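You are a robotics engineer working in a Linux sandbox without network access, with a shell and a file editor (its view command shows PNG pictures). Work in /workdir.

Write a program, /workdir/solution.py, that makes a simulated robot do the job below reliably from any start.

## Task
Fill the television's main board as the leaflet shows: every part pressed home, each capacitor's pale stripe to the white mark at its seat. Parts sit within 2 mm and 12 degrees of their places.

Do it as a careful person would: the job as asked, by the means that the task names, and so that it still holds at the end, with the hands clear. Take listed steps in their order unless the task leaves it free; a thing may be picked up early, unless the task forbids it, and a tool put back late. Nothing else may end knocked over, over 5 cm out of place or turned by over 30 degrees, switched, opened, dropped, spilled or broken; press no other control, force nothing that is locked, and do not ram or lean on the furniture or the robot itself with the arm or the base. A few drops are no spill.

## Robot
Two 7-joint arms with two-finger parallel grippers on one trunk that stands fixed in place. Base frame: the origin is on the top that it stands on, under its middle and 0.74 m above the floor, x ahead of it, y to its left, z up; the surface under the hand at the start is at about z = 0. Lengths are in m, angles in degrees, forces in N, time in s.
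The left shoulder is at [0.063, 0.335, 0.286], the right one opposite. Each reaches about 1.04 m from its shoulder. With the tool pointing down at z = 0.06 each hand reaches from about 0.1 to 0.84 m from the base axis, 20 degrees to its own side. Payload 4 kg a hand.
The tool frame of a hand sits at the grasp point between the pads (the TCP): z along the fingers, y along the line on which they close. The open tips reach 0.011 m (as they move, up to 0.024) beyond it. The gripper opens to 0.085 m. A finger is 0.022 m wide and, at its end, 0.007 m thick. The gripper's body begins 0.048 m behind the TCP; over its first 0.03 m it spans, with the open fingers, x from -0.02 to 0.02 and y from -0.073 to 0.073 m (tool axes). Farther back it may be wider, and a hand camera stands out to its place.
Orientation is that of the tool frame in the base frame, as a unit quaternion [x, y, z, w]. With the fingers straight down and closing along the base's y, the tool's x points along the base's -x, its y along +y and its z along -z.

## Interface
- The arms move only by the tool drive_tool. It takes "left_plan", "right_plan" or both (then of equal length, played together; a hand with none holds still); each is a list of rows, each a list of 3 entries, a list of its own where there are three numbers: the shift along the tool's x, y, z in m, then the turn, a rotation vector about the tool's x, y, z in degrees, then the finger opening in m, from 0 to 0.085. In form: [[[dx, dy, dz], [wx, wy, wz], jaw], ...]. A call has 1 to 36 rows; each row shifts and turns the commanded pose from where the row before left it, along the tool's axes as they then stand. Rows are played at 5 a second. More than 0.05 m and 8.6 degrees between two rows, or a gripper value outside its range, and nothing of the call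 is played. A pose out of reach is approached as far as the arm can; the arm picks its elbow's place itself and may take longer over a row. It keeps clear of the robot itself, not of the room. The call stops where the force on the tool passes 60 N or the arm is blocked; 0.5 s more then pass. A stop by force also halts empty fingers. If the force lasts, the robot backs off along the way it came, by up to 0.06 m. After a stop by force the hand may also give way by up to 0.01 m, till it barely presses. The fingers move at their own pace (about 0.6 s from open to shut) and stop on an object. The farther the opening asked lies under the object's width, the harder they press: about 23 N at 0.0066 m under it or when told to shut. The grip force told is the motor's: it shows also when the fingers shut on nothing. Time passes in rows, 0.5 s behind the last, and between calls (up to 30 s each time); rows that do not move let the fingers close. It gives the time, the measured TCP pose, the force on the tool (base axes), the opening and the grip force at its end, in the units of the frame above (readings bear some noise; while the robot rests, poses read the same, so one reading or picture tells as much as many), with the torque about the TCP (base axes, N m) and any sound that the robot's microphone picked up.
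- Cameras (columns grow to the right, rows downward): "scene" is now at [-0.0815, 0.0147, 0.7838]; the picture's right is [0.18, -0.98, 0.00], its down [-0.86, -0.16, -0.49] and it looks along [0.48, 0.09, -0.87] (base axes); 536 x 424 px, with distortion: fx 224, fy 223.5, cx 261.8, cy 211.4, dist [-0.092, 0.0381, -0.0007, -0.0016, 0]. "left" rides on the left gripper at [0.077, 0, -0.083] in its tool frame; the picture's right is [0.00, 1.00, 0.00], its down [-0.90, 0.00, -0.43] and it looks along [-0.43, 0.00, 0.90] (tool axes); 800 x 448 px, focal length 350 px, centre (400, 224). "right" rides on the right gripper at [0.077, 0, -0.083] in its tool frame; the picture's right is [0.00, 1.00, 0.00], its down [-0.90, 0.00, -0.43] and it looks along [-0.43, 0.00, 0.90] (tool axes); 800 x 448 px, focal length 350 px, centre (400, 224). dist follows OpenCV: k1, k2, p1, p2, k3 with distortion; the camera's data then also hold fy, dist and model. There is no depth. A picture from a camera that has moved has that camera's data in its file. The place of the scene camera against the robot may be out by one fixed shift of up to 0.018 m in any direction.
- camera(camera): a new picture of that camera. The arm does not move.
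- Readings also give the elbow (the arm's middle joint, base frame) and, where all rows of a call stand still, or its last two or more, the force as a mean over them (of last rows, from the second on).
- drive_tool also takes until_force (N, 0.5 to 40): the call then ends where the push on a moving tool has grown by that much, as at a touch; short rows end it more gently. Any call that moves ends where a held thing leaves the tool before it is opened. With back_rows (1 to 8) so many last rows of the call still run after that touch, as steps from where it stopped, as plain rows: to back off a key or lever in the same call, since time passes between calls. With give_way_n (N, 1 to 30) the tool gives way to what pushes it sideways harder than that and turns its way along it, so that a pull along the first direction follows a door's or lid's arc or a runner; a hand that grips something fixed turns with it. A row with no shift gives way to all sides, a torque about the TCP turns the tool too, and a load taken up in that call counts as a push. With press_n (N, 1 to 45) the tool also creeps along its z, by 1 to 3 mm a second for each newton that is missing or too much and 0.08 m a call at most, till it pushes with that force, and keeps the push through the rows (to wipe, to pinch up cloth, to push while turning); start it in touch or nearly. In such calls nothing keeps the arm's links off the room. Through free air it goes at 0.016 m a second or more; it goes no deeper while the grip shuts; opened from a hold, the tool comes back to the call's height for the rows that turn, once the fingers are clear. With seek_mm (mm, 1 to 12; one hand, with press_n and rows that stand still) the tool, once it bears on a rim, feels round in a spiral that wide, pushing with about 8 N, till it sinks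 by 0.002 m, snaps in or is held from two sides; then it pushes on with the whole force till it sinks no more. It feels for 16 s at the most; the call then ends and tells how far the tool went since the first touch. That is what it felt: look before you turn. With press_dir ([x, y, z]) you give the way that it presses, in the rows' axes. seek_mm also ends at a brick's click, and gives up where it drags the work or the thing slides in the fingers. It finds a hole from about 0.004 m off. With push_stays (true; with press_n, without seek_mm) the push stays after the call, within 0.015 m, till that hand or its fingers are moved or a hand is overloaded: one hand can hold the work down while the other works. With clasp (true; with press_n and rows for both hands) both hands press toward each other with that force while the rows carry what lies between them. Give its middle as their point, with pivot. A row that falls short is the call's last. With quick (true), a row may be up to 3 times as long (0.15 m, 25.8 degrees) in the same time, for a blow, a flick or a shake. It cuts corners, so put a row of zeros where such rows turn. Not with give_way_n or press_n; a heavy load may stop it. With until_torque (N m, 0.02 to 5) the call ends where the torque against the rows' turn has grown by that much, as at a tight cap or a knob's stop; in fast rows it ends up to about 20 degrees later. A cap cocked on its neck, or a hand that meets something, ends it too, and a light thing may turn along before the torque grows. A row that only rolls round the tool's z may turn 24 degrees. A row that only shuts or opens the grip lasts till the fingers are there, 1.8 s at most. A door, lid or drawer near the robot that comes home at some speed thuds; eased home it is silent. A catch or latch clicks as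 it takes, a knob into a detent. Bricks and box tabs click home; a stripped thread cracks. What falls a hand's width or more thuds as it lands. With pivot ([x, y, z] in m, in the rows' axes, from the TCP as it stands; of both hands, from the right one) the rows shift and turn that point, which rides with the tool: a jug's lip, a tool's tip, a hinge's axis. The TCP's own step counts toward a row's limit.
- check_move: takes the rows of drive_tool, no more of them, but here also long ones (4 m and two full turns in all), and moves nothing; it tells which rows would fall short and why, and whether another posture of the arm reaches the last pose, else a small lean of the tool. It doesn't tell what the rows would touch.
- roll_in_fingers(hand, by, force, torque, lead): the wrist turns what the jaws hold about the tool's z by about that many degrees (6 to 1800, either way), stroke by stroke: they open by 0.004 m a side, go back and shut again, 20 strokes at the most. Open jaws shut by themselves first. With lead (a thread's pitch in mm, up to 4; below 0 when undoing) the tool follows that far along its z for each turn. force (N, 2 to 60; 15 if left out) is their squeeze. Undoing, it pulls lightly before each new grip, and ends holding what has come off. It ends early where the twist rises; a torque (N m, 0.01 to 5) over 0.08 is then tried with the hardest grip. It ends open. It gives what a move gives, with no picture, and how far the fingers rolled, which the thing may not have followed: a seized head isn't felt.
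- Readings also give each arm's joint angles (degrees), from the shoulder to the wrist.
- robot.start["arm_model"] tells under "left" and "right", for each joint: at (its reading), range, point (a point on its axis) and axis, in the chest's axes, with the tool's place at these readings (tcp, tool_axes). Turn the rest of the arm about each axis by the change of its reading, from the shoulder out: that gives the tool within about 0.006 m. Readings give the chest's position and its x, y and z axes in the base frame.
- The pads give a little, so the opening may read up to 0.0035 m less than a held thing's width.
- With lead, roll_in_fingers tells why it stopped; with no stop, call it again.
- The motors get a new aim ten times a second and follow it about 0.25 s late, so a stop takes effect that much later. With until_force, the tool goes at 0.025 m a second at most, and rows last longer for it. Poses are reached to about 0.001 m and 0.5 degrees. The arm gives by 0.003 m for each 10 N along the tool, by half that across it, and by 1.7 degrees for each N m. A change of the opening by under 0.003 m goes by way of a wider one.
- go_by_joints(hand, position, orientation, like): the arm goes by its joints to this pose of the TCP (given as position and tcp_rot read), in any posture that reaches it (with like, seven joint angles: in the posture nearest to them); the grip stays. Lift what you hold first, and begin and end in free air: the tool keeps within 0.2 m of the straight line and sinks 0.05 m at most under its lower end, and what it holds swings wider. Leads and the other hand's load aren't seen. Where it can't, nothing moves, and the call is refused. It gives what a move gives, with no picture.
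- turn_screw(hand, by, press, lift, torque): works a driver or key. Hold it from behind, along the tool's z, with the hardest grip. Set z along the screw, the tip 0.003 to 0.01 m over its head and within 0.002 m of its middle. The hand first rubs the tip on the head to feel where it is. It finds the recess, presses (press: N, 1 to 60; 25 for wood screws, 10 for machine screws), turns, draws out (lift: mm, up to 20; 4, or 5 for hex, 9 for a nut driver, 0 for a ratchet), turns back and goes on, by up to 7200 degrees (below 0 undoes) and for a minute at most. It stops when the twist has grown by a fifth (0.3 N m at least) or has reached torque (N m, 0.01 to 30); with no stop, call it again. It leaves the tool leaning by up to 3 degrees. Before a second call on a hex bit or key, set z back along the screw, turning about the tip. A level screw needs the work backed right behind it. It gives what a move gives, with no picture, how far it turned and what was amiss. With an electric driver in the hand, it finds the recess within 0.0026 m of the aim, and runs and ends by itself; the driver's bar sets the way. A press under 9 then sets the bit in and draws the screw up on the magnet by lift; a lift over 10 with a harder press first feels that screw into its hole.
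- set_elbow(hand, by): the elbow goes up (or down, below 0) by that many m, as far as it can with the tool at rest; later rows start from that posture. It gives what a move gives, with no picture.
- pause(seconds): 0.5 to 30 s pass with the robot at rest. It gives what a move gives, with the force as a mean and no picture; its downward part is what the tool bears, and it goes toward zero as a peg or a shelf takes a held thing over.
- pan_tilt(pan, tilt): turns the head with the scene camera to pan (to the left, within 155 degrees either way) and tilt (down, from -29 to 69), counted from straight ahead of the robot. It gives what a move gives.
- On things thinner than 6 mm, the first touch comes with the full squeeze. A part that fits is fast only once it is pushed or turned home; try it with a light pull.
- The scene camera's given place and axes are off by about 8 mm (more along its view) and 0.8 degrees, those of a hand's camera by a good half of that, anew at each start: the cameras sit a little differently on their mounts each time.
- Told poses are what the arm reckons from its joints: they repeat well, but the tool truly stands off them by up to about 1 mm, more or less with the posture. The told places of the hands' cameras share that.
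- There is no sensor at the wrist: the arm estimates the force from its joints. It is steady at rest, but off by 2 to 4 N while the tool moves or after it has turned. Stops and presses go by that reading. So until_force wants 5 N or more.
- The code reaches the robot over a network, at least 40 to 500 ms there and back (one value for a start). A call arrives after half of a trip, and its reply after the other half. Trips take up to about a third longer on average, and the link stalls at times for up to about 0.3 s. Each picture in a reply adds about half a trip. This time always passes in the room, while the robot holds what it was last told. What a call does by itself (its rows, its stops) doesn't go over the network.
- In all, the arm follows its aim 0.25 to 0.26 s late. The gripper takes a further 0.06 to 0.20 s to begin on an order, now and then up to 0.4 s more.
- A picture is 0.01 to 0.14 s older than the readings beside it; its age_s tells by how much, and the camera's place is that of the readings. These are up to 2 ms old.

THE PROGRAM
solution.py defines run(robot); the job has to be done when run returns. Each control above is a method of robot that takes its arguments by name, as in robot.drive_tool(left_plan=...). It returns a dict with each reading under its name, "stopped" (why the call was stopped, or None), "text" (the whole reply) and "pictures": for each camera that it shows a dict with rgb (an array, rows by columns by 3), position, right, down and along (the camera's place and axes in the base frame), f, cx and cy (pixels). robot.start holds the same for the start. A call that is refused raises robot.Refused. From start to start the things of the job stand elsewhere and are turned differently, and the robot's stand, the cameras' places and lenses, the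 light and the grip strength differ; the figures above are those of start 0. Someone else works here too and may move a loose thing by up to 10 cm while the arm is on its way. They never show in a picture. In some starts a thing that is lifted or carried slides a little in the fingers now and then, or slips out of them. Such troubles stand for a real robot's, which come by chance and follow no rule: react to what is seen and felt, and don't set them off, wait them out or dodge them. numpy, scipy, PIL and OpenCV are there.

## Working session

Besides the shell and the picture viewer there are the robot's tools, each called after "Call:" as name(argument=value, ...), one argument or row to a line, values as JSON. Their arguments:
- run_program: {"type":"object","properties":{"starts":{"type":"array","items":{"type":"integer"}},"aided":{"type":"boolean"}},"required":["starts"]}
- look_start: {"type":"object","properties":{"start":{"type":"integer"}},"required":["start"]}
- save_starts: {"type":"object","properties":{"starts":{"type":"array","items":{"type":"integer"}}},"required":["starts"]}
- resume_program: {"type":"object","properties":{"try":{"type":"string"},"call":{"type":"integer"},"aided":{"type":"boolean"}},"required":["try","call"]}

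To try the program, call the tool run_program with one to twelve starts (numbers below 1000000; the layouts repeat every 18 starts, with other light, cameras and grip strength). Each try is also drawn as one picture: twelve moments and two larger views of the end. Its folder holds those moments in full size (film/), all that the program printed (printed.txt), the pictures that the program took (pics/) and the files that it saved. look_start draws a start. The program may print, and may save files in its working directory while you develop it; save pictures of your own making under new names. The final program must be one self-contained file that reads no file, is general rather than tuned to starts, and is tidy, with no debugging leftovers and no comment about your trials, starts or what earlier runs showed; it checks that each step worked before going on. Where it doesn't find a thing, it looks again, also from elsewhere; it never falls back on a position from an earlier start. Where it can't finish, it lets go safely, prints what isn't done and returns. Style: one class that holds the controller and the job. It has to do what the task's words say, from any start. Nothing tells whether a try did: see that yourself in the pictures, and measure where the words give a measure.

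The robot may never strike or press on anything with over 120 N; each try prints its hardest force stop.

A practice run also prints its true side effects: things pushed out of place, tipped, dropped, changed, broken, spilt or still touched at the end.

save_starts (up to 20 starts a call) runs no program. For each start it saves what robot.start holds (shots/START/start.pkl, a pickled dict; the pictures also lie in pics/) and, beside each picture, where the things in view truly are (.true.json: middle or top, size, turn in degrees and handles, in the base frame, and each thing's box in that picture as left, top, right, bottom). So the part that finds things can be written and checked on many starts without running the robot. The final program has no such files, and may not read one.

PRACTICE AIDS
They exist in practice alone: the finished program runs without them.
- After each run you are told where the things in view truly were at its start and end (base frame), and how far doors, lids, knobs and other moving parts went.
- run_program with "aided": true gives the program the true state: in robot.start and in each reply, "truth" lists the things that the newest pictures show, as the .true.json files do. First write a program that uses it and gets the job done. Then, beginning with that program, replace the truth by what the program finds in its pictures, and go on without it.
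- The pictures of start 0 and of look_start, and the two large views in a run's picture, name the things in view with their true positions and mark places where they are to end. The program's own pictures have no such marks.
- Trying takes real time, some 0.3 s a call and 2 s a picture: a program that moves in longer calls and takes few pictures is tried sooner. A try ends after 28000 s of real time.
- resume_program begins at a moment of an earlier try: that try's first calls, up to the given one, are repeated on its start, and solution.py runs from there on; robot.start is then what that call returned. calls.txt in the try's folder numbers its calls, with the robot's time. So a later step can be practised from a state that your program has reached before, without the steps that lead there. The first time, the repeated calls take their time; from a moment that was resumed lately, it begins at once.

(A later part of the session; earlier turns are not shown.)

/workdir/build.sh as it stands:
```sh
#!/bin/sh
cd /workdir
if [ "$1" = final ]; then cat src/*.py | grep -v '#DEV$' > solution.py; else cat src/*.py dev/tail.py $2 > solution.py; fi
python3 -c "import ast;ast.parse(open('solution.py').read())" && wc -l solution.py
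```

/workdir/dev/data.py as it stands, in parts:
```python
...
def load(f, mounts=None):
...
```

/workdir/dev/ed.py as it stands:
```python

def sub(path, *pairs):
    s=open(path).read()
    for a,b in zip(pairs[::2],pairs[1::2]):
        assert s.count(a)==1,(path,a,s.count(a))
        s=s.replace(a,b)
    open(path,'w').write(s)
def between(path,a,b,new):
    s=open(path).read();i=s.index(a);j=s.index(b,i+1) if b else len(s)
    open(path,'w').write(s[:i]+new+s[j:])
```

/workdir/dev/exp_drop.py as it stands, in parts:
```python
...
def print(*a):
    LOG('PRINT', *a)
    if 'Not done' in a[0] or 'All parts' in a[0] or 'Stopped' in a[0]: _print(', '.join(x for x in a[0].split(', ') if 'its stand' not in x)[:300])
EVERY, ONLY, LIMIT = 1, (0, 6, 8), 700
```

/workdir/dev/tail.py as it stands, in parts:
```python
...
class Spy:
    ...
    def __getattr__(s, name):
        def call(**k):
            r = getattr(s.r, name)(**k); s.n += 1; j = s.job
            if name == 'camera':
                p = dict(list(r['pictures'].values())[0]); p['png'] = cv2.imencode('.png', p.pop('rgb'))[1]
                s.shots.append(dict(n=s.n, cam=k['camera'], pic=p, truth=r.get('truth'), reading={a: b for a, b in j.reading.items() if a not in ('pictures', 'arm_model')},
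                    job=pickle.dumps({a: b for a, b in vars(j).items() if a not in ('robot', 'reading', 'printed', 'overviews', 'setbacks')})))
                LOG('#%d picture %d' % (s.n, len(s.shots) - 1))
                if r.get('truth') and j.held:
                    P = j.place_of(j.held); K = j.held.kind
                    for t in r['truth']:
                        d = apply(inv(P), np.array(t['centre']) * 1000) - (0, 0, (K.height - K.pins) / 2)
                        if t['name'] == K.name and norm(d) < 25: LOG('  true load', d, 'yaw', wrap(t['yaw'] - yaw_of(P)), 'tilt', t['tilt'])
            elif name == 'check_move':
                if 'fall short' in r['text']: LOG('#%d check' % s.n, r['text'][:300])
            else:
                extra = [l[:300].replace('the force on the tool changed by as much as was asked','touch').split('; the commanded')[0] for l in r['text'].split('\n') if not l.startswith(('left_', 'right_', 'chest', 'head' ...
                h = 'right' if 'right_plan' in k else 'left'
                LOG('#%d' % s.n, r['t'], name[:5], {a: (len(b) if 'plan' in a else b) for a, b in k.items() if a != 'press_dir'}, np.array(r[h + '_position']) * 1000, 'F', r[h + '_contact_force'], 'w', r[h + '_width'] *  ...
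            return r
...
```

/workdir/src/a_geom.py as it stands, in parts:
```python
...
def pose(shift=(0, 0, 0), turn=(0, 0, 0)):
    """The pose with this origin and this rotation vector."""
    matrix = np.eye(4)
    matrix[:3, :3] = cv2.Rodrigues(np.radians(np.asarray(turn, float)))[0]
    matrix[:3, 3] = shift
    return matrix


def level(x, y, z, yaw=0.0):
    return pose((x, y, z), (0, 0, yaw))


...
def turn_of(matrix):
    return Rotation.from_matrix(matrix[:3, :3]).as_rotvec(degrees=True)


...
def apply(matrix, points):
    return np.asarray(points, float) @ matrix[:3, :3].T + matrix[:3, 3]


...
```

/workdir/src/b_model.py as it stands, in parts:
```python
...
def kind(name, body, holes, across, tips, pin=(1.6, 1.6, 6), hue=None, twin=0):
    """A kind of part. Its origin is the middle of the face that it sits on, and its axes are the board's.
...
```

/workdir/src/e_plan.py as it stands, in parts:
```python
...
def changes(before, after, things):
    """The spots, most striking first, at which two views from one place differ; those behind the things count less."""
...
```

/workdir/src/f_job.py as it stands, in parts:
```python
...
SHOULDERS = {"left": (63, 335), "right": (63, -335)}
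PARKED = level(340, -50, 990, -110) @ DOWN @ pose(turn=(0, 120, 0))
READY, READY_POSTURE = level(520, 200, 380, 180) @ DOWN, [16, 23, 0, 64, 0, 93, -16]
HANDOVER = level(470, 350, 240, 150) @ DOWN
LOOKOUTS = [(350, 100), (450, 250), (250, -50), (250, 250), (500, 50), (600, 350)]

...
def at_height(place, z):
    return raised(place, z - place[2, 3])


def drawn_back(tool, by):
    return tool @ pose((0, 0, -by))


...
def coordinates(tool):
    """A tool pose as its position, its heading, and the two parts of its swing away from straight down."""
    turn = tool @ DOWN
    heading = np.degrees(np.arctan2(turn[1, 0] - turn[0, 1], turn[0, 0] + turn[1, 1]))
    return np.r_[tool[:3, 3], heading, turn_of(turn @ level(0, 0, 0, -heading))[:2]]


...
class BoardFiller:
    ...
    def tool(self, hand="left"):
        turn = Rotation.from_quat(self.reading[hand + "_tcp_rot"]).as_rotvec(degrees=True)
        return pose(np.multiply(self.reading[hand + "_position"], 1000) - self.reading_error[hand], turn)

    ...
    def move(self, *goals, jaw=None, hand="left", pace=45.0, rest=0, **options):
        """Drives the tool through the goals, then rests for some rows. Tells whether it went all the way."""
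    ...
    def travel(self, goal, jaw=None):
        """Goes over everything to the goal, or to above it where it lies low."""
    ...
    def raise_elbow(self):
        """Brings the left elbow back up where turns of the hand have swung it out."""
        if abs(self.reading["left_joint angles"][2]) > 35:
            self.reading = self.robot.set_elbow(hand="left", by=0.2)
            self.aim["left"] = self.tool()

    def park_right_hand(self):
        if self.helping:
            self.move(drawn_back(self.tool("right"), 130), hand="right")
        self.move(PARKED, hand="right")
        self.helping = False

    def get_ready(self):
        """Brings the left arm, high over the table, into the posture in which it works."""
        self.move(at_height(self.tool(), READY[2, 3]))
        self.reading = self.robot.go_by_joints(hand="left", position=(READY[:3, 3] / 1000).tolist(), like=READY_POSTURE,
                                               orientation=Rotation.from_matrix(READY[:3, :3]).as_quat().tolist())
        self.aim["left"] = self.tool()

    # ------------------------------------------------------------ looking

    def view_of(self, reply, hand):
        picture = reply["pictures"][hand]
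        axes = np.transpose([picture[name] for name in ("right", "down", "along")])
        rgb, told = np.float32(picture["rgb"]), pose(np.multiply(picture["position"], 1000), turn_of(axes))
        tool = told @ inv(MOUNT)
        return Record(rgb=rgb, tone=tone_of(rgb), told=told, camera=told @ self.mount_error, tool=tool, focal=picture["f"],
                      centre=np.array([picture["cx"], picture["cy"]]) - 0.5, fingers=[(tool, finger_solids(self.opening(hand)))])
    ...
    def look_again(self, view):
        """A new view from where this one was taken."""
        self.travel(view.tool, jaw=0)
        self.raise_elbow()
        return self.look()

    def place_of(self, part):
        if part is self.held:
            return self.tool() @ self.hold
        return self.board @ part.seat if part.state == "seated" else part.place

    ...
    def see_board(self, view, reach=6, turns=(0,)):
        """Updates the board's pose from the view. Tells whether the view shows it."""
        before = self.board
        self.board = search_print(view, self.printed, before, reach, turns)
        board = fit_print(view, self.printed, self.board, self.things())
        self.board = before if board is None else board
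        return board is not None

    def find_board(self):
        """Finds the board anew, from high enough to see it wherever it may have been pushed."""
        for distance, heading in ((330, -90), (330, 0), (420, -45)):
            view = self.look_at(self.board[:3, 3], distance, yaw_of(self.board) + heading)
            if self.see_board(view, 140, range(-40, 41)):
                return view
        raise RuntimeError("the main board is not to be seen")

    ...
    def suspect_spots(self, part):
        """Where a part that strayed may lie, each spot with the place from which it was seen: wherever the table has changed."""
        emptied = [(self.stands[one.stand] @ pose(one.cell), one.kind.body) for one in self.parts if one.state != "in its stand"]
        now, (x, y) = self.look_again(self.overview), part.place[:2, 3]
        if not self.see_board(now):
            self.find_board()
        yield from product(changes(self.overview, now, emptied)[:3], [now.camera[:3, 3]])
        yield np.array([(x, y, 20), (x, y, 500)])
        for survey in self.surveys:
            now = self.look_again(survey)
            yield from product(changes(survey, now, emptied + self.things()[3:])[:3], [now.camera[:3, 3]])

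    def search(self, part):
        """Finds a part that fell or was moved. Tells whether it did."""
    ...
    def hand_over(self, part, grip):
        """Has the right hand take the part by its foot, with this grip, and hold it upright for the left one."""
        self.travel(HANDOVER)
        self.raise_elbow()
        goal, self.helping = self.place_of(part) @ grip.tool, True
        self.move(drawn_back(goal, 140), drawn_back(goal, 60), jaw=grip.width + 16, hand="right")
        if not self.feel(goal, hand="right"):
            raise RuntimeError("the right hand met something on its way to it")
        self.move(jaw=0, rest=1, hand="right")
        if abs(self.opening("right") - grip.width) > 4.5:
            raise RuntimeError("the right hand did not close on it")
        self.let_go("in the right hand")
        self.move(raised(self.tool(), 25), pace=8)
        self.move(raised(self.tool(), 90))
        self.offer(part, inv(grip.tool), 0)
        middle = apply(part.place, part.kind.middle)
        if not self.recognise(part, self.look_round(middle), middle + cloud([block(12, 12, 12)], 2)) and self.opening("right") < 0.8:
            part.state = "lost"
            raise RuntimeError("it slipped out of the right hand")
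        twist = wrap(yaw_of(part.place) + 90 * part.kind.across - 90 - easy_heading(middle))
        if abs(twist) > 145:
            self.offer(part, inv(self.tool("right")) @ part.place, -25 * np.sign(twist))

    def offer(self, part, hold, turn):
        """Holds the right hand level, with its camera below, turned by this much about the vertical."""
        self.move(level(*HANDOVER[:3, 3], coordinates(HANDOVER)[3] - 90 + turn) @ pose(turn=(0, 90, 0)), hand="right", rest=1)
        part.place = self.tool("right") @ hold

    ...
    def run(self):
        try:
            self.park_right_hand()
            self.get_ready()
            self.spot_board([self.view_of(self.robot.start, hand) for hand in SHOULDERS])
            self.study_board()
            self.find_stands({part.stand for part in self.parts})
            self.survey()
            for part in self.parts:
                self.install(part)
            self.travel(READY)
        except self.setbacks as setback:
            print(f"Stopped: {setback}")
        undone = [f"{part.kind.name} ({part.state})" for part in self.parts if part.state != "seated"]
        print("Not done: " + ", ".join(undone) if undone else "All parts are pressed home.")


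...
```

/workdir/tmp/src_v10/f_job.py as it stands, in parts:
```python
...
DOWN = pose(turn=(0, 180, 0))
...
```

```bash
cd /workdir && python3 - <<'E'
import pickle,numpy as np,cv2
P=pickle.load(open('runs/013_start9/room.pkl','rb'))
def hit(p,u,z=0):
    K=np.array([[p['f'],0,p['cx']],[0,p.get('fy',p['f']),p['cy']],[0,0,1]])
    x,y=cv2.undistortPoints(np.array([[u]],float),K,np.array(p['dist']))[0,0]
    d=x*np.array(p['right'])+y*np.array(p['down'])+p['along'];e=np.array(p['position'])*1000
    r=e+d*(z-e[2])/d[2];return r.round(),round(r[0]+r[1]),round(r[0]-r[1])
print(hit(P[3],(284,359)),hit(P[3],(511,396)),hit(P[1],(147,325)))
E
python3 - <<'E'
exec(open('/workdir/dev/ed.py').read())
J='/workdir/src/f_job.py'
between(J,'PARKED =','HANDOVER =','''READY, PARKED, REACHING = [16, 23, 0, 64, 0, 93, -16], [50, 0, 0, 75, 0, -60, 0], [59, 53, 0, 122, 0, -85]
''')
between(J,'    def park_right_hand','    # ------------------------------------------------------------ looking','''    def pose_at(self, hand, posture):
        """The pose of the tool at these joint angles."""
        arm, link = self.robot.start["arm_model"][hand], pose(np.multiply(self.reading["chest position"], 1000))
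        for turn, point, axis in zip(np.subtract(posture, arm["at"]), np.multiply(arm["point"], 1000), np.array(arm["axis"])):
            link = link @ pose(point, turn * axis) @ pose(-point)
        return link @ pose(np.multiply(arm["tcp"], 1000), turn_of(np.transpose(arm["tool_axes"])))

    def swing(self, hand, posture, goal=None):
        """Goes by the joints to this posture, or to the goal in a posture like it."""
        goal = self.pose_at(hand, posture) if goal is None else goal
        self.reading = self.robot.go_by_joints(hand=hand, position=(goal[:3, 3] / 1000).tolist(), like=list(map(float, posture)),
                                               orientation=Rotation.from_matrix(goal[:3, :3]).as_quat().tolist())
        self.aim[hand] = self.tool(hand)
        if self.reading["stopped"]:
            raise RuntimeError("the arm was stopped on its way")

    def swing_right_arm(self, posture):
        """Goes in short stages, so that the elbow stays in front of the shoulder and off the wall."""
        for stage in np.linspace(self.reading["right_joint angles"], posture, 4)[1:]:
            self.swing("right", stage)

    def park_right_hand(self):
        if self.helping and norm((self.tool("right") - HANDOVER)[:3, 3]) < 90:
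            self.move(drawn_back(self.tool("right"), 100), hand="right")
        self.swing_right_arm(PARKED)
        self.helping = False

    def get_ready(self):
        """Brings the left arm, high over the table, into the posture in which it works."""
        self.move(at_height(self.tool(), 380))
        self.swing("left", READY)

''')
sub(J,'''        self.move(drawn_back(goal, 140), drawn_back(goal, 60), jaw=grip.width + 16, hand="right")
''','''        self.swing_right_arm([*REACHING, np.clip(np.degrees(np.arctan2(goal[2, 1], goal[2, 0])), -165, 165)])
        self.move(drawn_back(goal, 70), jaw=grip.width + 16, hand="right", rest=3)
''',
'''        self.move(level(*HANDOVER[:3, 3], coordinates(HANDOVER)[3] - 90 + turn) @ pose(turn=(0, 90, 0)), hand="right", rest=1)
''','''        goal = level(*HANDOVER[:3, 3], coordinates(HANDOVER)[3] - 90 + turn) @ pose(turn=(0, 90, 0))
        self.swing("right", [*REACHING, np.copysign(165, self.reading["right_joint angles"][6])], goal)
''','self.travel(READY)','self.get_ready()')
sub('/workdir/dev/tail.py',"h = 'right' if 'right_plan' in k else 'left'","h = k.get('hand', 'right' if 'right_plan' in k else 'left')","if a != 'press_dir'}","if a not in ('press_dir', 'position', 'orientation', 'like')}")
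sub('/workdir/dev/exp_drop.py','(0, 6, 8), 700','(2, 4, 5, 7, 12, 16), 1200','< 0.4:','< 0.15:')
E
./build.sh dev dev/exp_drop.py
```

```text
(array([409., 796.,   0.]), 1205, -388) (array([1014.,  241.,    0.]), 1255, 774) (array([ 131., -661.,    0.]), -530, 791)
1315 solution.py
```

Call:
run_program(
  starts=[16],
  aided=true,
)

```text
start 16: the program ran to its end; ended at 515 s after 326 calls; force stops 0; side effects: mb relay is still touched; picture: runs/015_start16/film.png
truly, at the start (base frame, m): main board middle [0.291, 0.077, 0.015], turned -130.0 degrees; fuse carrier middle [0.094, -0.043, 0.018], turned -135.0 degrees; fuse carrier middle [0.049, -0.185, 0.018], turned -135.0 degrees; coil can middle [0.405, 0.269, 0.021], turned -136.0 degrees; coil can middle [0.499, 0.266, 0.021], turned -136.0 degrees; relay middle [0.047, -0.09, 0.021], turned -135.0 degrees; delay line middle [0.499, 0.361, 0.024], turned -136.0 degrees; short capacitor middle [0.142, -0.091, 0.025], turned -135.0 degrees; short capacitor middle [0.001, -0.136, 0.025], turned -135.0 degrees; yellow signal card middle [0.499, 0.171, 0.031], turned -136.0 degrees; blue signal card middle [0.547, 0.312, 0.031], turned -136.0 degrees; red signal card middle [0.547, 0.217, 0.031], turned -136.0 degrees; green signal card middle [0.452, 0.22, 0.031], turned -136.0 degrees; tall capacitor middle [0.095, -0.138, 0.03], turned -135.0 degrees; tall capacitor middle [0.19, -0.139, 0.03], turned -135.0 degrees; tuner can middle [0.452, 0.315, 0.035], turned -136.0 degrees
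truly, at the end (base frame, m): main board middle [0.291, 0.077, 0.015], turned -130.0 degrees; fuse carrier middle [0.094, -0.043, 0.018], turned -135.0 degrees; fuse carrier middle [0.049, -0.184, 0.018], turned -135.0 degrees; relay middle [0.484, 0.36, 0.251], turned -55.0 degrees; delay line middle [0.499, 0.36, 0.024], turned -136.0 degrees; short capacitor middle [0.142, -0.091, 0.025], turned -135.0 degrees; short capacitor middle [0.001, -0.136, 0.025], turned -135.0 degrees; yellow signal card middle [0.499, 0.171, 0.031], turned -136.0 degrees; blue signal card middle [0.546, 0.312, 0.031], turned -136.0 degrees; red signal card middle [0.546, 0.217, 0.031], turned -136.0 degrees; green signal card middle [0.452, 0.22, 0.031], turned -136.0 degrees; tall capacitor middle [0.095, -0.138, 0.03], turned -135.0 degrees; tall capacitor middle [0.19, -0.139, 0.03], turned -135.0 degrees; tuner can middle [0.452, 0.314, 0.035], turned -136.0 degrees; heat sink middle [0.595, 0.261, 0.032], turned -136.0 degrees; line transformer middle [0.096, -0.233, 0.043], turned -135.0 degrees
Stopped: it found no way there; nothing moved
relay (in the hand)
t 514.2 calls 318 pics 56 real 608 cpu 78
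```

```bash
cd /workdir; grep "'right'\|right_plan\|PRINT\|tumbled\|grip \|DROP\|spot\|round" runs/015_start16/log.txt | sed "s/drive {'right_plan'//; s/{'hand': 'right'}//; s/F \[[^]]*\]//" | cut -c1-200
```

```text
#1 3.40 go_by  [510.9 157.1 528.9]  w 85.10 0.00 q [50 13  4 74 -2 37 90]
#2 6.80 go_by  [490.8 156.5 856.9]  w 85.10 0.10 q [ 49   6   1  74   0 -11  45]
#3 10.20 go_by  [ 305.7  -35.1 1086.6]  w 85.10 0.00 q [ 44   0  -6  74   0 -60   0]
grip True 13.70 29.70 5.00 110 [500.64 264.78  42.31 133.97   0.     0.  ]
DROP 2
PRINT coil can: DROPPED
spot [425.5  172.47  20.  ]
tumbled coil can 0.65 [424.4  177.61   7.76] [ 0.02  1.   -0.01]
grip False 22.20 38.20 -7.00 1 [428.79 182.98  37.15  52.84  12.27  -8.64]
spot [501.92 173.17  20.  ]
tumbled coil can 0 0 0
spot [-345.58 -185.33   20.  ]
tumbled coil can 0 0 0
spot [549.92 221.17  20.  ]
tumbled coil can 0 0 0
spot [494.85 259.96  20.  ]
tumbled coil can 0.57 [496.36 270.68  19.73] [ 0.   -1.   -0.04]
grip False 13.70 29.70 11.06 43 [498.33 282.55  38.16 -99.81  -0.04  -0.26]
#150 231.60 go_by  [445.5 161.6 824.6]  w 85.10 0.00 q [ 47  18  -5  90   0 -69  30]
#151 234.00 go_by  [468.1 261.2 512.6]  w 85.10 0.00 q [ 54  35  -1 106   0 -77  58]
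#152 236.70 go_by  [405.  247.1 225.2]  w 85.10 0.00 q [ 59  53   0 122   0 -85  87]
#153 238.30 : 4} [402.6 287.9 222.5]  w 29.00 0.20 q [ 60  54   0 115  -1 -79  88]
#154 242.10 : 15, 'until_force': 8} [437.4 349.5 221.7]  w 29.00 0.00 q [ 61  56   0 101  -1 -68  88]
#155 243.60 : 1} [437.3 349.3 221.9]  w 14.00 38.80 q [ 61  56   0 101  -1 -68  88]
#159 252.70 go_by  [470.  350.2 240.3]  w 14.00 39.00 q [ 72  57  22  99   0 -64 160]
tumbled coil can 0.64 [478.74 364.83 255.23] [0.03 0.01 1.  ]
round [0.82 0.83 0.83 0.83 0.64 0.64 0.64 0.64] 285
grip True 13.70 29.70 8.50 88 [478.17 365.   276.8  152.    -0.26  -1.49]
#186 290.40 : 1} [470.1 349.8 240.1]  w 28.00 0.10 q [ 72  57  22  99   0 -64 161]
#187 291.90 : 3} [419.6 262.8 241. ]  w 28.00 0.20 q [ 78  54  30 119   0 -80 155]
#188 295.40 go_by  [463.6 281.1 511.3]  w 27.60 0.10 q [ 68  36  19 104   0 -73 104]
#189 299.00 go_by  [443.9 175.9 822.5]  w 28.00 0.10 q [ 58  18   8  89   0 -66  52]
#190 302.60 go_by  [ 305.7  -35.9 1087.5]  w 28.00 0.00 q [ 50   0   0  75   0 -59   0]
grip True 15.90 31.90 5.00 120 [  47.67  -88.77   42.27 -135.23   -0.      0.  ]
DROP 4
PRINT relay: DROPPED
spot [137.98  -1.1   20.  ]
tumbled relay 0.69 [133.58  -0.41  10.63] [ 1.   -0.01 -0.  ]
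grip False 15.90 21.90 -9.79 62 [ 134.76   -0.17   33.16 -157.61  -10.88   27.96]
spot [488.68 271.57  20.  ]
tumbled relay 0.64 [494.31 269.88  23.44] [ 1.   -0.01 -0.01]
grip False 15.90 31.90 10.83 78 [505.52 268.05  38.45  -8.59   0.49  -0.07]
#274 447.30 go_by  [434.8 170.8 824.6]  w 28.00 0.00 q [ 51  17  -2  90   0 -68 -29]
#275 449.70 go_by  [460.5 267.  513.3]  w 28.00 0.00 q [ 54  35  -2 106   0 -76 -58]
#276 452.10 go_by  [405.3 247.1 225.7]  w 28.00 0.10 q [ 56  53  -3 122   0 -85 -87]
#277 453.90 : 5} [450.  260.8 225.4]  w 36.70 0.20 q [ 52  54  -1 115   6 -79 -89]
#278 457.50 : 14, 'until_force': 8} [484.6 322.5 224.8]  w 36.70 0.00 q [ 53  57  -1 101   7 -68 -91]
#279 458.90 : 1} [484.6 322.3 225.3]  w 20.60 39.10 q [ 53  56  -1 101   7 -68 -91]
#283 467.20 go_by  [470.7 350.1 240.1]  w 20.60 38.50 q [  38   61  -31   97    5  -62 -155]
tumbled relay 0.73 [479.11 363.71 254.56] [0.01 0.01 1.  ]
round [0.88 0.45 0.78 0.49 0.73 0.48 0.73 0.48] 0
#305 496.20 go_by  [469.8 350.  239.7]  w 20.60 38.60 q [  54   64  -32   88  -30  -78 -139]
grip True 15.90 31.90 8.50 96 [483.2  358.43 276.11 -55.57   0.52  -0.38]
#311 503.80 : 1} [469.8 350.  239.8]  w 34.70 0.10 q [  54   64  -32   88  -30  -78 -139]
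#312 505.10 : 3} [388.4 292.3 240.5]  w 34.70 0.10 q [  58   60  -34  104  -35  -93 -145]
PRINT relay: it found no way there; nothing moved
#313 506.90 : 1} [388.1 292.6 240. ]  w 48.60 0.00 q [  58   60  -34  104  -35  -93 -145]
PRINT relay: it found no way there; nothing moved
#314 508.30 : 1} [388.1 292.6 240. ]  w 62.60 0.10 q [  58   60  -34  104  -35  -93 -145]
PRINT relay: it found no way there; nothing moved
#315 509.80 : 1} [388.1 292.6 240. ]  w 76.60 0.10 q [  58   60  -34  104  -35  -93 -145]
PRINT relay: it found no way there; nothing moved
#316 511.30 : 1} [388.2 292.8 239.5]  w 85.10 0.10 q [  58   60  -34  104  -35  -93 -145]
PRINT relay: it found no way there; nothing moved
#317 512.70 : 1} [388.2 292.8 239.6]  w 85.10 0.00 q [  58   60  -34  104  -35  -93 -145]
PRINT relay: it found no way there; nothing moved
#318 514.20 : 1} [388.2 292.8 239.5]  w 85.10 0.10 q [  58   60  -34  104  -35  -93 -145]
PRINT relay: it found no way there; nothing moved
PRINT Stopped: it found no way there; nothing moved
PRINT Not done: fuse carrier (in its stand), fuse carrier (in its stand), coil can (in its stand), relay (in the hand), delay line (in its stand), short capacitor (in its stand), short capacitor (in i
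```

```bash
cd /workdir && python3 - <<'E'
exec(open('/workdir/dev/ed.py').read())
J='/workdir/src/f_job.py'
sub(J,'''            self.move(drawn_back(self.tool("right"), 100), hand="right")
''','''            self.move(drawn_back(self.tool("right"), 120), hand="right")
        if self.helping:
            self.travel(ASIDE)
''',
'''HANDOVER = level(470, 350, 240, 150) @ DOWN
''','''HANDOVER, ASIDE = level(470, 350, 240, 150) @ DOWN, level(480, 450, 240, 180) @ DOWN
''',
'''        self.travel(HANDOVER)
        self.raise_elbow()
        goal, self.helping = self.place_of(part) @ grip.tool, True
        self.swing_right_arm([*REACHING, np.clip(np.degrees(np.arctan2(goal[2, 1], goal[2, 0])), -165, 165)])
''','''        self.travel(ASIDE)
        self.raise_elbow()
        roll, self.helping = np.angle(complex(*(HANDOVER @ self.hold @ grip.tool)[2, :2]), deg=True), True
        self.swing_right_arm([*REACHING, np.clip(roll, -165, 165)])
        self.travel(HANDOVER)
        goal = self.place_of(part) @ grip.tool
''',
'''        emptied = [(self.stands[one.stand] @ pose(one.cell), one.kind.body) for one in self.parts if one.state != "in its stand"]
        now, (x, y) = self.look_again(self.overview), part.place[:2, 3]
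        if not self.see_board(now):
            self.find_board()
        yield from product(changes(self.overview, now, emptied)[:3], [now.camera[:3, 3]])
        yield np.array([(x, y, 20), (x, y, 500)])
''','''        emptied = [(self.stands[one.stand] @ pose(one.cell), one.kind.body) for one in self.parts if one.state != "in its stand"]
        x, y, z = apply(part.place, part.kind.middle)
        beneath = np.array([(x, y, 20), (x, y, 500)])
        if z < 30 + part.kind.height / 2:
            yield beneath
        now = self.look_again(self.overview)
        if not self.see_board(now):
            self.find_board()
        yield from product(changes(self.overview, now, emptied)[:3], [now.camera[:3, 3]])
        yield beneath
''')
sub('/workdir/dev/exp_drop.py','1, (2, 4, 5, 7, 12, 16), 1200','3, range(17), 2000')
open('/workdir/dev/rec.sh','w').write('''#!/bin/sh
for f in /workdir/runs/$1*/log.txt; do echo == $f; awk '/^#[0-9]+ [0-9]/{n=$1} /^PRINT|^tumbled|^grip False|^DROP|^round|seek|leant|out of reach/{print n, $0}' $f | grep -v "set_e\\|DROPPED" | sed "s/F \\[[^]]*\\]//; s/drive {'left_plan'//; s/ \\+/ /g; s/q \\[[^]]*\\]//" | cut -c1-${2:-130}; done
''')
E
chmod +x dev/rec.sh; ./build.sh dev dev/exp_drop.py
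```

```text
1323 solution.py
```

Call:
run_program(
  starts=[16,1,12,20],
  aided=true,
)

```text
start 16: the program did not end by itself; ended at 667 s after 395 calls; force stops 0; side effects: none; picture: runs/016_start16/film.png
truly, at the start (base frame, m): main board middle [0.291, 0.077, 0.015], turned -130.0 degrees; fuse carrier middle [0.094, -0.043, 0.018], turned -135.0 degrees; fuse carrier middle [0.049, -0.185, 0.018], turned -135.0 degrees; coil can middle [0.405, 0.269, 0.021], turned -136.0 degrees; coil can middle [0.499, 0.266, 0.021], turned -136.0 degrees; relay middle [0.047, -0.09, 0.021], turned -135.0 degrees; delay line middle [0.499, 0.361, 0.024], turned -136.0 degrees; short capacitor middle [0.142, -0.091, 0.025], turned -135.0 degrees; short capacitor middle [0.001, -0.136, 0.025], turned -135.0 degrees; yellow signal card middle [0.499, 0.171, 0.031], turned -136.0 degrees; blue signal card middle [0.547, 0.312, 0.031], turned -136.0 degrees; red signal card middle [0.547, 0.217, 0.031], turned -136.0 degrees; green signal card middle [0.452, 0.22, 0.031], turned -136.0 degrees; tall capacitor middle [0.095, -0.138, 0.03], turned -135.0 degrees; tall capacitor middle [0.19, -0.139, 0.03], turned -135.0 degrees; tuner can middle [0.452, 0.315, 0.035], turned -136.0 degrees
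truly, at the end (base frame, m): main board middle [0.291, 0.077, 0.015], turned -130.0 degrees; fuse carrier middle [0.194, 0.057, 0.025], turned -130.0 degrees; fuse carrier middle [0.171, 0.03, 0.025], turned 50.0 degrees; coil can middle [0.284, 0.083, 0.028], turned -130.0 degrees; coil can middle [0.308, 0.111, 0.028], turned -130.0 degrees; relay middle [0.274, 0.153, 0.028], turned -130.0 degrees; delay line middle [0.308, 0.194, 0.031], turned -130.0 degrees; short capacitor middle [0.247, 0.118, 0.032], turned -130.0 degrees; short capacitor middle [0.492, 0.268, 0.024], turned 172.0 degrees; yellow signal card middle [0.499, 0.171, 0.031], turned -136.0 degrees; blue signal card middle [0.546, 0.312, 0.031], turned -136.0 degrees; red signal card middle [0.546, 0.217, 0.031], turned -136.0 degrees; green signal card middle [0.451, 0.22, 0.031], turned -136.0 degrees; tall capacitor middle [0.096, -0.137, 0.03], turned -135.0 degrees; tall capacitor middle [0.191, -0.139, 0.03], turned -135.0 degrees; tuner can middle [0.451, 0.314, 0.035], turned -136.0 degrees

start 1: the program did not end by itself; ended at 1352 s after 774 calls; force stops 0; side effects: none; picture: runs/016_start1/film.png
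truly, at the start (base frame, m): main board middle [0.34, 0.157, 0.015], turned -132.0 degrees; fuse carrier middle [0.181, 0.008, 0.018], turned -133.0 degrees; fuse carrier middle [0.142, -0.135, 0.018], turned -133.0 degrees; coil can middle [0.474, 0.337, 0.021], turned -135.0 degrees; coil can middle [0.569, 0.336, 0.021], turned -135.0 degrees; relay middle [0.137, -0.04, 0.021], turned -133.0 degrees; delay line middle [0.568, 0.431, 0.024], turned -135.0 degrees; short capacitor middle [0.231, -0.038, 0.025], turned -133.0 degrees; short capacitor middle [0.092, -0.089, 0.025], turned -133.0 degrees; yellow signal card middle [0.571, 0.241, 0.031], turned -135.0 degrees; blue signal card middle [0.616, 0.383, 0.031], turned -135.0 degrees; red signal card middle [0.617, 0.288, 0.031], turned -135.0 degrees; green signal card middle [0.523, 0.289, 0.031], turned -135.0 degrees; tall capacitor middle [0.187, -0.086, 0.03], turned -133.0 degrees; tall capacitor middle [0.281, -0.084, 0.03], turned -133.0 degrees; tuner can middle [0.521, 0.384, 0.035], turned -135.0 degrees
truly, at the end (base frame, m): main board middle [0.34, 0.157, 0.015], turned -132.0 degrees; fuse carrier middle [0.242, 0.141, 0.025], turned 48.0 degrees; fuse carrier middle [0.219, 0.115, 0.025], turned 48.0 degrees; coil can middle [0.334, 0.163, 0.028], turned -132.0 degrees; coil can middle [0.358, 0.19, 0.028], turned -132.0 degrees; relay middle [0.326, 0.234, 0.028], turned -132.0 degrees; delay line middle [0.362, 0.273, 0.031], turned -132.0 degrees; short capacitor middle [0.298, 0.2, 0.032], turned -132.0 degrees; short capacitor middle [0.27, 0.168, 0.032], turned -132.0 degrees; yellow signal card middle [0.456, 0.204, 0.048], turned -132.0 degrees; blue signal card middle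 [0.433, 0.179, 0.048], turned -132.0 degrees; red signal card middle [0.41, 0.153, 0.048], turned -132.0 degrees; green signal card middle [0.423, 0.382, 0.026], turned -134.0 degrees; tall capacitor middle [0.186, -0.086, 0.03], turned -133.0 degrees; tall capacitor middle [0.281, -0.083, 0.03], turned -133.0 degrees; tuner can middle [0.522, 0.38, 0.035], turned -134.0 degrees

start 12: the program did not end by itself; ended at 456 s after 222 calls; force stops 0; side effects: none; picture: runs/016_start12/film.png
truly, at the start (base frame, m): main board middle [0.392, 0.098, 0.015], turned -133.0 degrees; fuse carrier middle [0.17, 0.022, 0.018], turned -135.0 degrees; fuse carrier middle [0.123, -0.119, 0.018], turned -135.0 degrees; coil can middle [0.486, 0.323, 0.021], turned -138.0 degrees; coil can middle [0.58, 0.317, 0.021], turned -138.0 degrees; relay middle [0.123, -0.024, 0.021], turned -135.0 degrees; delay line middle [0.584, 0.411, 0.024], turned -138.0 degrees; short capacitor middle [0.217, -0.026, 0.025], turned -135.0 degrees; short capacitor middle [0.076, -0.071, 0.025], turned -135.0 degrees; yellow signal card middle [0.577, 0.222, 0.031], turned -138.0 degrees; blue signal card middle [0.63, 0.361, 0.031], turned -138.0 degrees; red signal card middle [0.626, 0.266, 0.031], turned -138.0 degrees; green signal card middle [0.531, 0.273, 0.031], turned -138.0 degrees; tall capacitor middle [0.17, -0.073, 0.03], turned -135.0 degrees; tall capacitor middle [0.265, -0.075, 0.03], turned -135.0 degrees; tuner can middle [0.535, 0.367, 0.035], turned -138.0 degrees
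truly, at the end (base frame, m): main board middle [0.392, 0.098, 0.015], turned -133.0 degrees; fuse carrier middle [0.294, 0.082, 0.025], turned -133.0 degrees; fuse carrier middle [0.27, 0.056, 0.025], turned -133.0 degrees; coil can middle [0.386, 0.104, 0.028], turned -132.0 degrees; coil can middle [0.41, 0.13, 0.028], turned -133.0 degrees; relay middle [0.372, 0.169, 0.034], turned -140.0 degrees; delay line middle [0.584, 0.411, 0.024], turned -138.0 degrees; short capacitor middle [0.217, -0.026, 0.025], turned -135.0 degrees; short capacitor middle [0.076, -0.07, 0.025], turned -136.0 degrees; yellow signal card middle [0.576, 0.222, 0.031], turned -138.0 degrees; green signal card middle [0.531, 0.272, 0.031], turned -138.0 degrees; tall capacitor middle [0.17, -0.072, 0.03], turned -135.0 degrees; tall capacitor middle [0.265, -0.074, 0.03], turned -135.0 degrees; tuner can middle [0.535, 0.367, 0.035], turned -138.0 degrees; line transformer middle [0.17, -0.168, 0.043], turned -135.0 degrees; parts rack middle [0.58, 0.317, 0.007], turned -138.0 degrees

start 20: the program did not end by itself; ended at 339 s after 198 calls; force stops 0; side effects: none; picture: runs/016_start20/film.png
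truly, at the start (base frame, m): main board middle [0.292, 0.087, 0.015], turned -137.0 degrees; fuse carrier middle [0.112, -0.037, 0.018], turned -137.0 degrees; fuse carrier middle [0.063, -0.177, 0.018], turned -137.0 degrees; coil can middle [0.404, 0.267, 0.021], turned -135.0 degrees; coil can middle [0.499, 0.265, 0.021], turned -135.0 degrees; relay middle [0.064, -0.083, 0.021], turned -137.0 degrees; delay line middle [0.497, 0.36, 0.024], turned -135.0 degrees; short capacitor middle [0.159, -0.087, 0.025], turned -137.0 degrees; short capacitor middle [0.016, -0.128, 0.025], turned -137.0 degrees; yellow signal card middle [0.5, 0.17, 0.031], turned -135.0 degrees; blue signal card middle [0.545, 0.312, 0.031], turned -135.0 degrees; red signal card middle [0.547, 0.217, 0.031], turned -135.0 degrees; green signal card middle [0.452, 0.218, 0.031], turned -135.0 degrees; tall capacitor middle [0.111, -0.132, 0.03], turned -137.0 degrees; tall capacitor middle [0.205, -0.136, 0.03], turned -137.0 degrees; tuner can middle [0.45, 0.313, 0.035], turned -135.0 degrees
truly, at the end (base frame, m): main board middle [0.292, 0.087, 0.015], turned -137.0 degrees; fuse carrier middle [0.193, 0.079, 0.025], turned -137.0 degrees; fuse carrier middle [0.168, 0.056, 0.025], turned -137.0 degrees; coil can middle [0.287, 0.094, 0.028], turned -137.0 degrees; coil can middle [0.313, 0.118, 0.028], turned 43.0 degrees; relay middle [0.285, 0.165, 0.028], turned -137.0 degrees; delay line middle [0.382, 0.314, 0.012], turned -53.0 degrees; short capacitor middle [0.159, -0.085, 0.025], turned -137.0 degrees; short capacitor middle [0.016, -0.126, 0.025], turned -137.0 degrees; yellow signal card middle [0.5, 0.17, 0.031], turned -135.0 degrees; blue signal card middle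 [0.545, 0.312, 0.031], turned -135.0 degrees; red signal card middle [0.546, 0.217, 0.031], turned -135.0 degrees; green signal card middle [0.452, 0.218, 0.031], turned -135.0 degrees; tall capacitor middle [0.111, -0.13, 0.03], turned -137.0 degrees; tall capacitor middle [0.205, -0.135, 0.03], turned -137.0 degrees; tuner can middle [0.45, 0.314, 0.035], turned -135.0 degrees
```

```bash
cd /workdir; dev/rec.sh 016
```

```text
== /workdir/runs/016*/log.txtawk: fatal: cannot open file `/workdir/runs/016*/log.txt' for reading: No such file or directory
```

```bash
cd /workdir && for s in 16 1 12 20; do ls runs/016_start$s | tr '\n' ' '; tail -c 300 runs/016_start$s/printed.txt; tail -n 2 runs/016_start$s/calls.txt | cut -c1-200; done; free -m; cat /sys/fs/cgroup/memory.max /sys/fs/cgroup/memory.events 2>/dev/null; dmesg 2>/dev/null | tail -5; df -h /workdir | tail -1; du -sh runs
```

```text
calls.txt film film.png pics printed.txt solution.py 394 666.4 s drive_tool
395 666.7 s camera
calls.txt film film.png pics printed.txt solution.py 773 1350.0 s camera
774 1352.1 s set_elbow
calls.txt film film.png pics printed.txt solution.py 221 453.7 s camera
222 456.1 s set_elbow
calls.txt film film.png pics printed.txt solution.py 197 331.2 s check_move
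198 338.5 s check_move
               total        used        free      shared  buff/cache   available
Mem:            3984         274        3793          13          80        3710
Swap:              0           0           0
/dev/vda        252G  6.3G   75G   8% /
4.8G	runs
```

```bash
cd /workdir && ls -la runs/015_start16/shots.pkl | awk '{print $5/1e6}'; rm runs/014_start5/shots.pkl runs/015_start16/shots.pkl; sed -i "s/'overviews', /'overview', 'surveys', /" dev/tail.py && ./build.sh dev dev/exp_drop.py
```

```text
1278.74
1323 solution.py
```

Call:
run_program(
  starts=[16,1,12,20],
  aided=true,
)

```text
start 16: the program ran to its end; ended at 1328 s after 766 calls; force stops 0; side effects: none; picture: runs/017_start16/film.png
truly, at the start (base frame, m): main board middle [0.291, 0.077, 0.015], turned -130.0 degrees; fuse carrier middle [0.094, -0.043, 0.018], turned -135.0 degrees; fuse carrier middle [0.049, -0.185, 0.018], turned -135.0 degrees; coil can middle [0.405, 0.269, 0.021], turned -136.0 degrees; coil can middle [0.499, 0.266, 0.021], turned -136.0 degrees; relay middle [0.047, -0.09, 0.021], turned -135.0 degrees; delay line middle [0.499, 0.361, 0.024], turned -136.0 degrees; short capacitor middle [0.142, -0.091, 0.025], turned -135.0 degrees; short capacitor middle [0.001, -0.136, 0.025], turned -135.0 degrees; yellow signal card middle [0.499, 0.171, 0.031], turned -136.0 degrees; blue signal card middle [0.547, 0.312, 0.031], turned -136.0 degrees; red signal card middle [0.547, 0.217, 0.031], turned -136.0 degrees; green signal card middle [0.452, 0.22, 0.031], turned -136.0 degrees; tall capacitor middle [0.095, -0.138, 0.03], turned -135.0 degrees; tall capacitor middle [0.19, -0.139, 0.03], turned -135.0 degrees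; tuner can middle [0.452, 0.315, 0.035], turned -136.0 degrees
truly, at the end (base frame, m): main board middle [0.291, 0.077, 0.015], turned -130.0 degrees; fuse carrier middle [0.193, 0.058, 0.025], turned -130.0 degrees; fuse carrier middle [0.171, 0.03, 0.025], turned 50.0 degrees; coil can middle [0.284, 0.083, 0.028], turned -130.0 degrees; coil can middle [0.308, 0.111, 0.028], turned -130.0 degrees; relay middle [0.274, 0.153, 0.028], turned -130.0 degrees; delay line middle [0.308, 0.194, 0.031], turned -130.0 degrees; short capacitor middle [0.247, 0.118, 0.032], turned -130.0 degrees; short capacitor middle [0.22, 0.086, 0.032], turned -130.0 degrees; yellow signal card middle [0.405, 0.128, 0.048], turned -130.0 degrees; blue signal card middle [0.383, 0.102, 0.048], turned -130.0 degrees; red signal card middle [0.361, 0.076, 0.048], turned -130.0 degrees; green signal card middle [0.339, 0.05, 0.048], turned -130.0 degrees; tall capacitor middle [0.252, 0.042, 0.037], turned -130.0 degrees; tall capacitor middle [0.221, 0.006, 0.037], turned -130.0 degrees; tuner can middle [0.346, 0.157, 0.042], turned -130.0 degrees
All parts are pressed home.
t 1328.1 calls 766 pics 140 real 1582 cpu 150

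start 1: the program ran to its end; ended at 744 s after 461 calls; force stops 0; side effects: mb short1 on the floor; picture: runs/017_start1/film.png
truly, at the start (base frame, m): main board middle [0.34, 0.157, 0.015], turned -132.0 degrees; fuse carrier middle [0.181, 0.008, 0.018], turned -133.0 degrees; fuse carrier middle [0.142, -0.135, 0.018], turned -133.0 degrees; coil can middle [0.474, 0.337, 0.021], turned -135.0 degrees; coil can middle [0.569, 0.336, 0.021], turned -135.0 degrees; relay middle [0.137, -0.04, 0.021], turned -133.0 degrees; delay line middle [0.568, 0.431, 0.024], turned -135.0 degrees; short capacitor middle [0.231, -0.038, 0.025], turned -133.0 degrees; short capacitor middle [0.092, -0.089, 0.025], turned -133.0 degrees; yellow signal card middle [0.571, 0.241, 0.031], turned -135.0 degrees; blue signal card middle [0.616, 0.383, 0.031], turned -135.0 degrees; red signal card middle [0.617, 0.288, 0.031], turned -135.0 degrees; green signal card middle [0.523, 0.289, 0.031], turned -135.0 degrees; tall capacitor middle [0.187, -0.086, 0.03], turned -133.0 degrees; tall capacitor middle [0.281, -0.084, 0.03], turned -133.0 degrees; tuner can middle [0.521, 0.384, 0.035], turned -135.0 degrees
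truly, at the end (base frame, m): main board middle [0.34, 0.157, 0.015], turned -132.0 degrees; fuse carrier middle [0.242, 0.141, 0.025], turned -132.0 degrees; fuse carrier middle [0.219, 0.115, 0.025], turned -132.0 degrees; coil can middle [0.334, 0.163, 0.028], turned -132.0 degrees; coil can middle [0.358, 0.19, 0.028], turned -132.0 degrees; relay middle [0.326, 0.234, 0.028], turned -132.0 degrees; blue signal card middle [0.614, 0.382, 0.031], turned -135.0 degrees; red signal card middle [0.616, 0.287, 0.031], turned -135.0 degrees; tuner can middle [0.52, 0.383, 0.035], turned -135.0 degrees; heat sink middle [0.664, 0.332, 0.032], turned -135.0 degrees; line transformer middle [0.191, -0.181, 0.043], turned -133.0 degrees; parts rack middle [0.187, -0.086, 0.007], turned -133.0 degrees
Stopped: the arm does not reach that far
Not done: short capacitor (lost)
t 744.0 calls 461 pics 79 real 889 cpu 82

start 12: the program ran to its end; ended at 1526 s after 769 calls; force stops 0; side effects: none; picture: runs/017_start12/film.png
truly, at the start (base frame, m): main board middle [0.392, 0.098, 0.015], turned -133.0 degrees; fuse carrier middle [0.17, 0.022, 0.018], turned -135.0 degrees; fuse carrier middle [0.123, -0.119, 0.018], turned -135.0 degrees; coil can middle [0.486, 0.323, 0.021], turned -138.0 degrees; coil can middle [0.58, 0.317, 0.021], turned -138.0 degrees; relay middle [0.123, -0.024, 0.021], turned -135.0 degrees; delay line middle [0.584, 0.411, 0.024], turned -138.0 degrees; short capacitor middle [0.217, -0.026, 0.025], turned -135.0 degrees; short capacitor middle [0.076, -0.071, 0.025], turned -135.0 degrees; yellow signal card middle [0.577, 0.222, 0.031], turned -138.0 degrees; blue signal card middle [0.63, 0.361, 0.031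], turned -138.0 degrees; red signal card middle [0.626, 0.266, 0.031], turned -138.0 degrees; green signal card middle [0.531, 0.273, 0.031], turned -138.0 degrees; tall capacitor middle [0.17, -0.073, 0.03], turned -135.0 degrees; tall capacitor middle [0.265, -0.075, 0.03], turned -135.0 degrees; tuner can middle [0.535, 0.367, 0.035], turned -138.0 degrees
truly, at the end (base frame, m): main board middle [0.392, 0.097, 0.015], turned -133.0 degrees; fuse carrier middle [0.294, 0.082, 0.025], turned -133.0 degrees; fuse carrier middle [0.27, 0.056, 0.025], turned -133.0 degrees; coil can middle [0.386, 0.104, 0.028], turned -133.0 degrees; coil can middle [0.41, 0.13, 0.028], turned -133.0 degrees; relay middle [0.379, 0.174, 0.028], turned -133.0 degrees; delay line middle [0.414, 0.213, 0.031], turned -133.0 degrees; short capacitor middle [0.35, 0.14, 0.032], turned -133.0 degrees; short capacitor middle [0.322, 0.109, 0.032], turned -133.0 degrees; yellow signal card middle [0.508, 0.143, 0.048], turned -133.0 degrees; blue signal card middle [0.485, 0.118, 0.048], turned -133.0 degrees; red signal card middle [0.462, 0.093, 0.048], turned -133.0 degrees; green signal card middle [0.439, 0.068, 0.048], turned -133.0 degrees; tall capacitor middle [0.351, 0.064, 0.037], turned -133.0 degrees; tall capacitor middle [0.319, 0.029, 0.037], turned -133.0 degrees; tuner can middle [0.451, 0.174, 0.042], turned -133.0 degrees
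All parts are pressed home.
t 1526.3 calls 769 pics 147 real 1756 cpu 169

start 20: the program ran to its end; ended at 1240 s after 772 calls; force stops 0; side effects: none; picture: runs/017_start20/film.png
truly, at the start (base frame, m): main board middle [0.292, 0.087, 0.015], turned -137.0 degrees; fuse carrier middle [0.112, -0.037, 0.018], turned -137.0 degrees; fuse carrier middle [0.063, -0.177, 0.018], turned -137.0 degrees; coil can middle [0.404, 0.267, 0.021], turned -135.0 degrees; coil can middle [0.499, 0.265, 0.021], turned -135.0 degrees; relay middle [0.064, -0.083, 0.021], turned -137.0 degrees; delay line middle [0.497, 0.36, 0.024], turned -135.0 degrees; short capacitor middle [0.159, -0.087, 0.025], turned -137.0 degrees; short capacitor middle [0.016, -0.128, 0.025], turned -137.0 degrees; yellow signal card middle [0.5, 0.17, 0.031], turned -135.0 degrees; blue signal card middle [0.545, 0.312, 0.031], turned -135.0 degrees; red signal card middle [0.547, 0.217, 0.031], turned -135.0 degrees; green signal card middle [0.452, 0.218, 0.031], turned -135.0 degrees; tall capacitor middle [0.111, -0.132, 0.03], turned -137.0 degrees; tall capacitor middle [0.205, -0.136, 0.03], turned -137.0 degrees; tuner can middle [0.45, 0.313, 0.035], turned -135.0 degrees
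truly, at the end (base frame, m): main board middle [0.293, 0.087, 0.015], turned -137.0 degrees; fuse carrier middle [0.193, 0.079, 0.025], turned -137.0 degrees; fuse carrier middle [0.1, -0.042, 0.019], turned -37.0 degrees; coil can middle [0.286, 0.094, 0.028], turned -137.0 degrees; coil can middle [0.313, 0.118, 0.028], turned -137.0 degrees; relay middle [0.285, 0.165, 0.028], turned -137.0 degrees; delay line middle [0.324, 0.201, 0.031], turned -137.0 degrees; short capacitor middle [0.254, 0.133, 0.032], turned -137.0 degrees; short capacitor middle [0.015, -0.126, 0.025], turned -136.0 degrees; yellow signal card middle [0.412, 0.124, 0.048], turned -137.0 degrees; blue signal card middle [0.387, 0.1, 0.048], turned -137.0 degrees; red signal card middle [0.362, 0.077, 0.048], turned -137.0 degrees; green signal card middle [0.337, 0.054, 0.048], turned -137.0 degrees; tall capacitor middle [0.249, 0.057, 0.037], turned -137.0 degrees; tall capacitor middle [0.214, 0.025, 0.037], turned -137.0 degrees; tuner can middle [0.357, 0.159, 0.042], turned -137.0 degrees
Not done: fuse carrier (lost), short capacitor (nowhere to be seen)
t 1239.7 calls 771 pics 144 real 1481 cpu 175
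```

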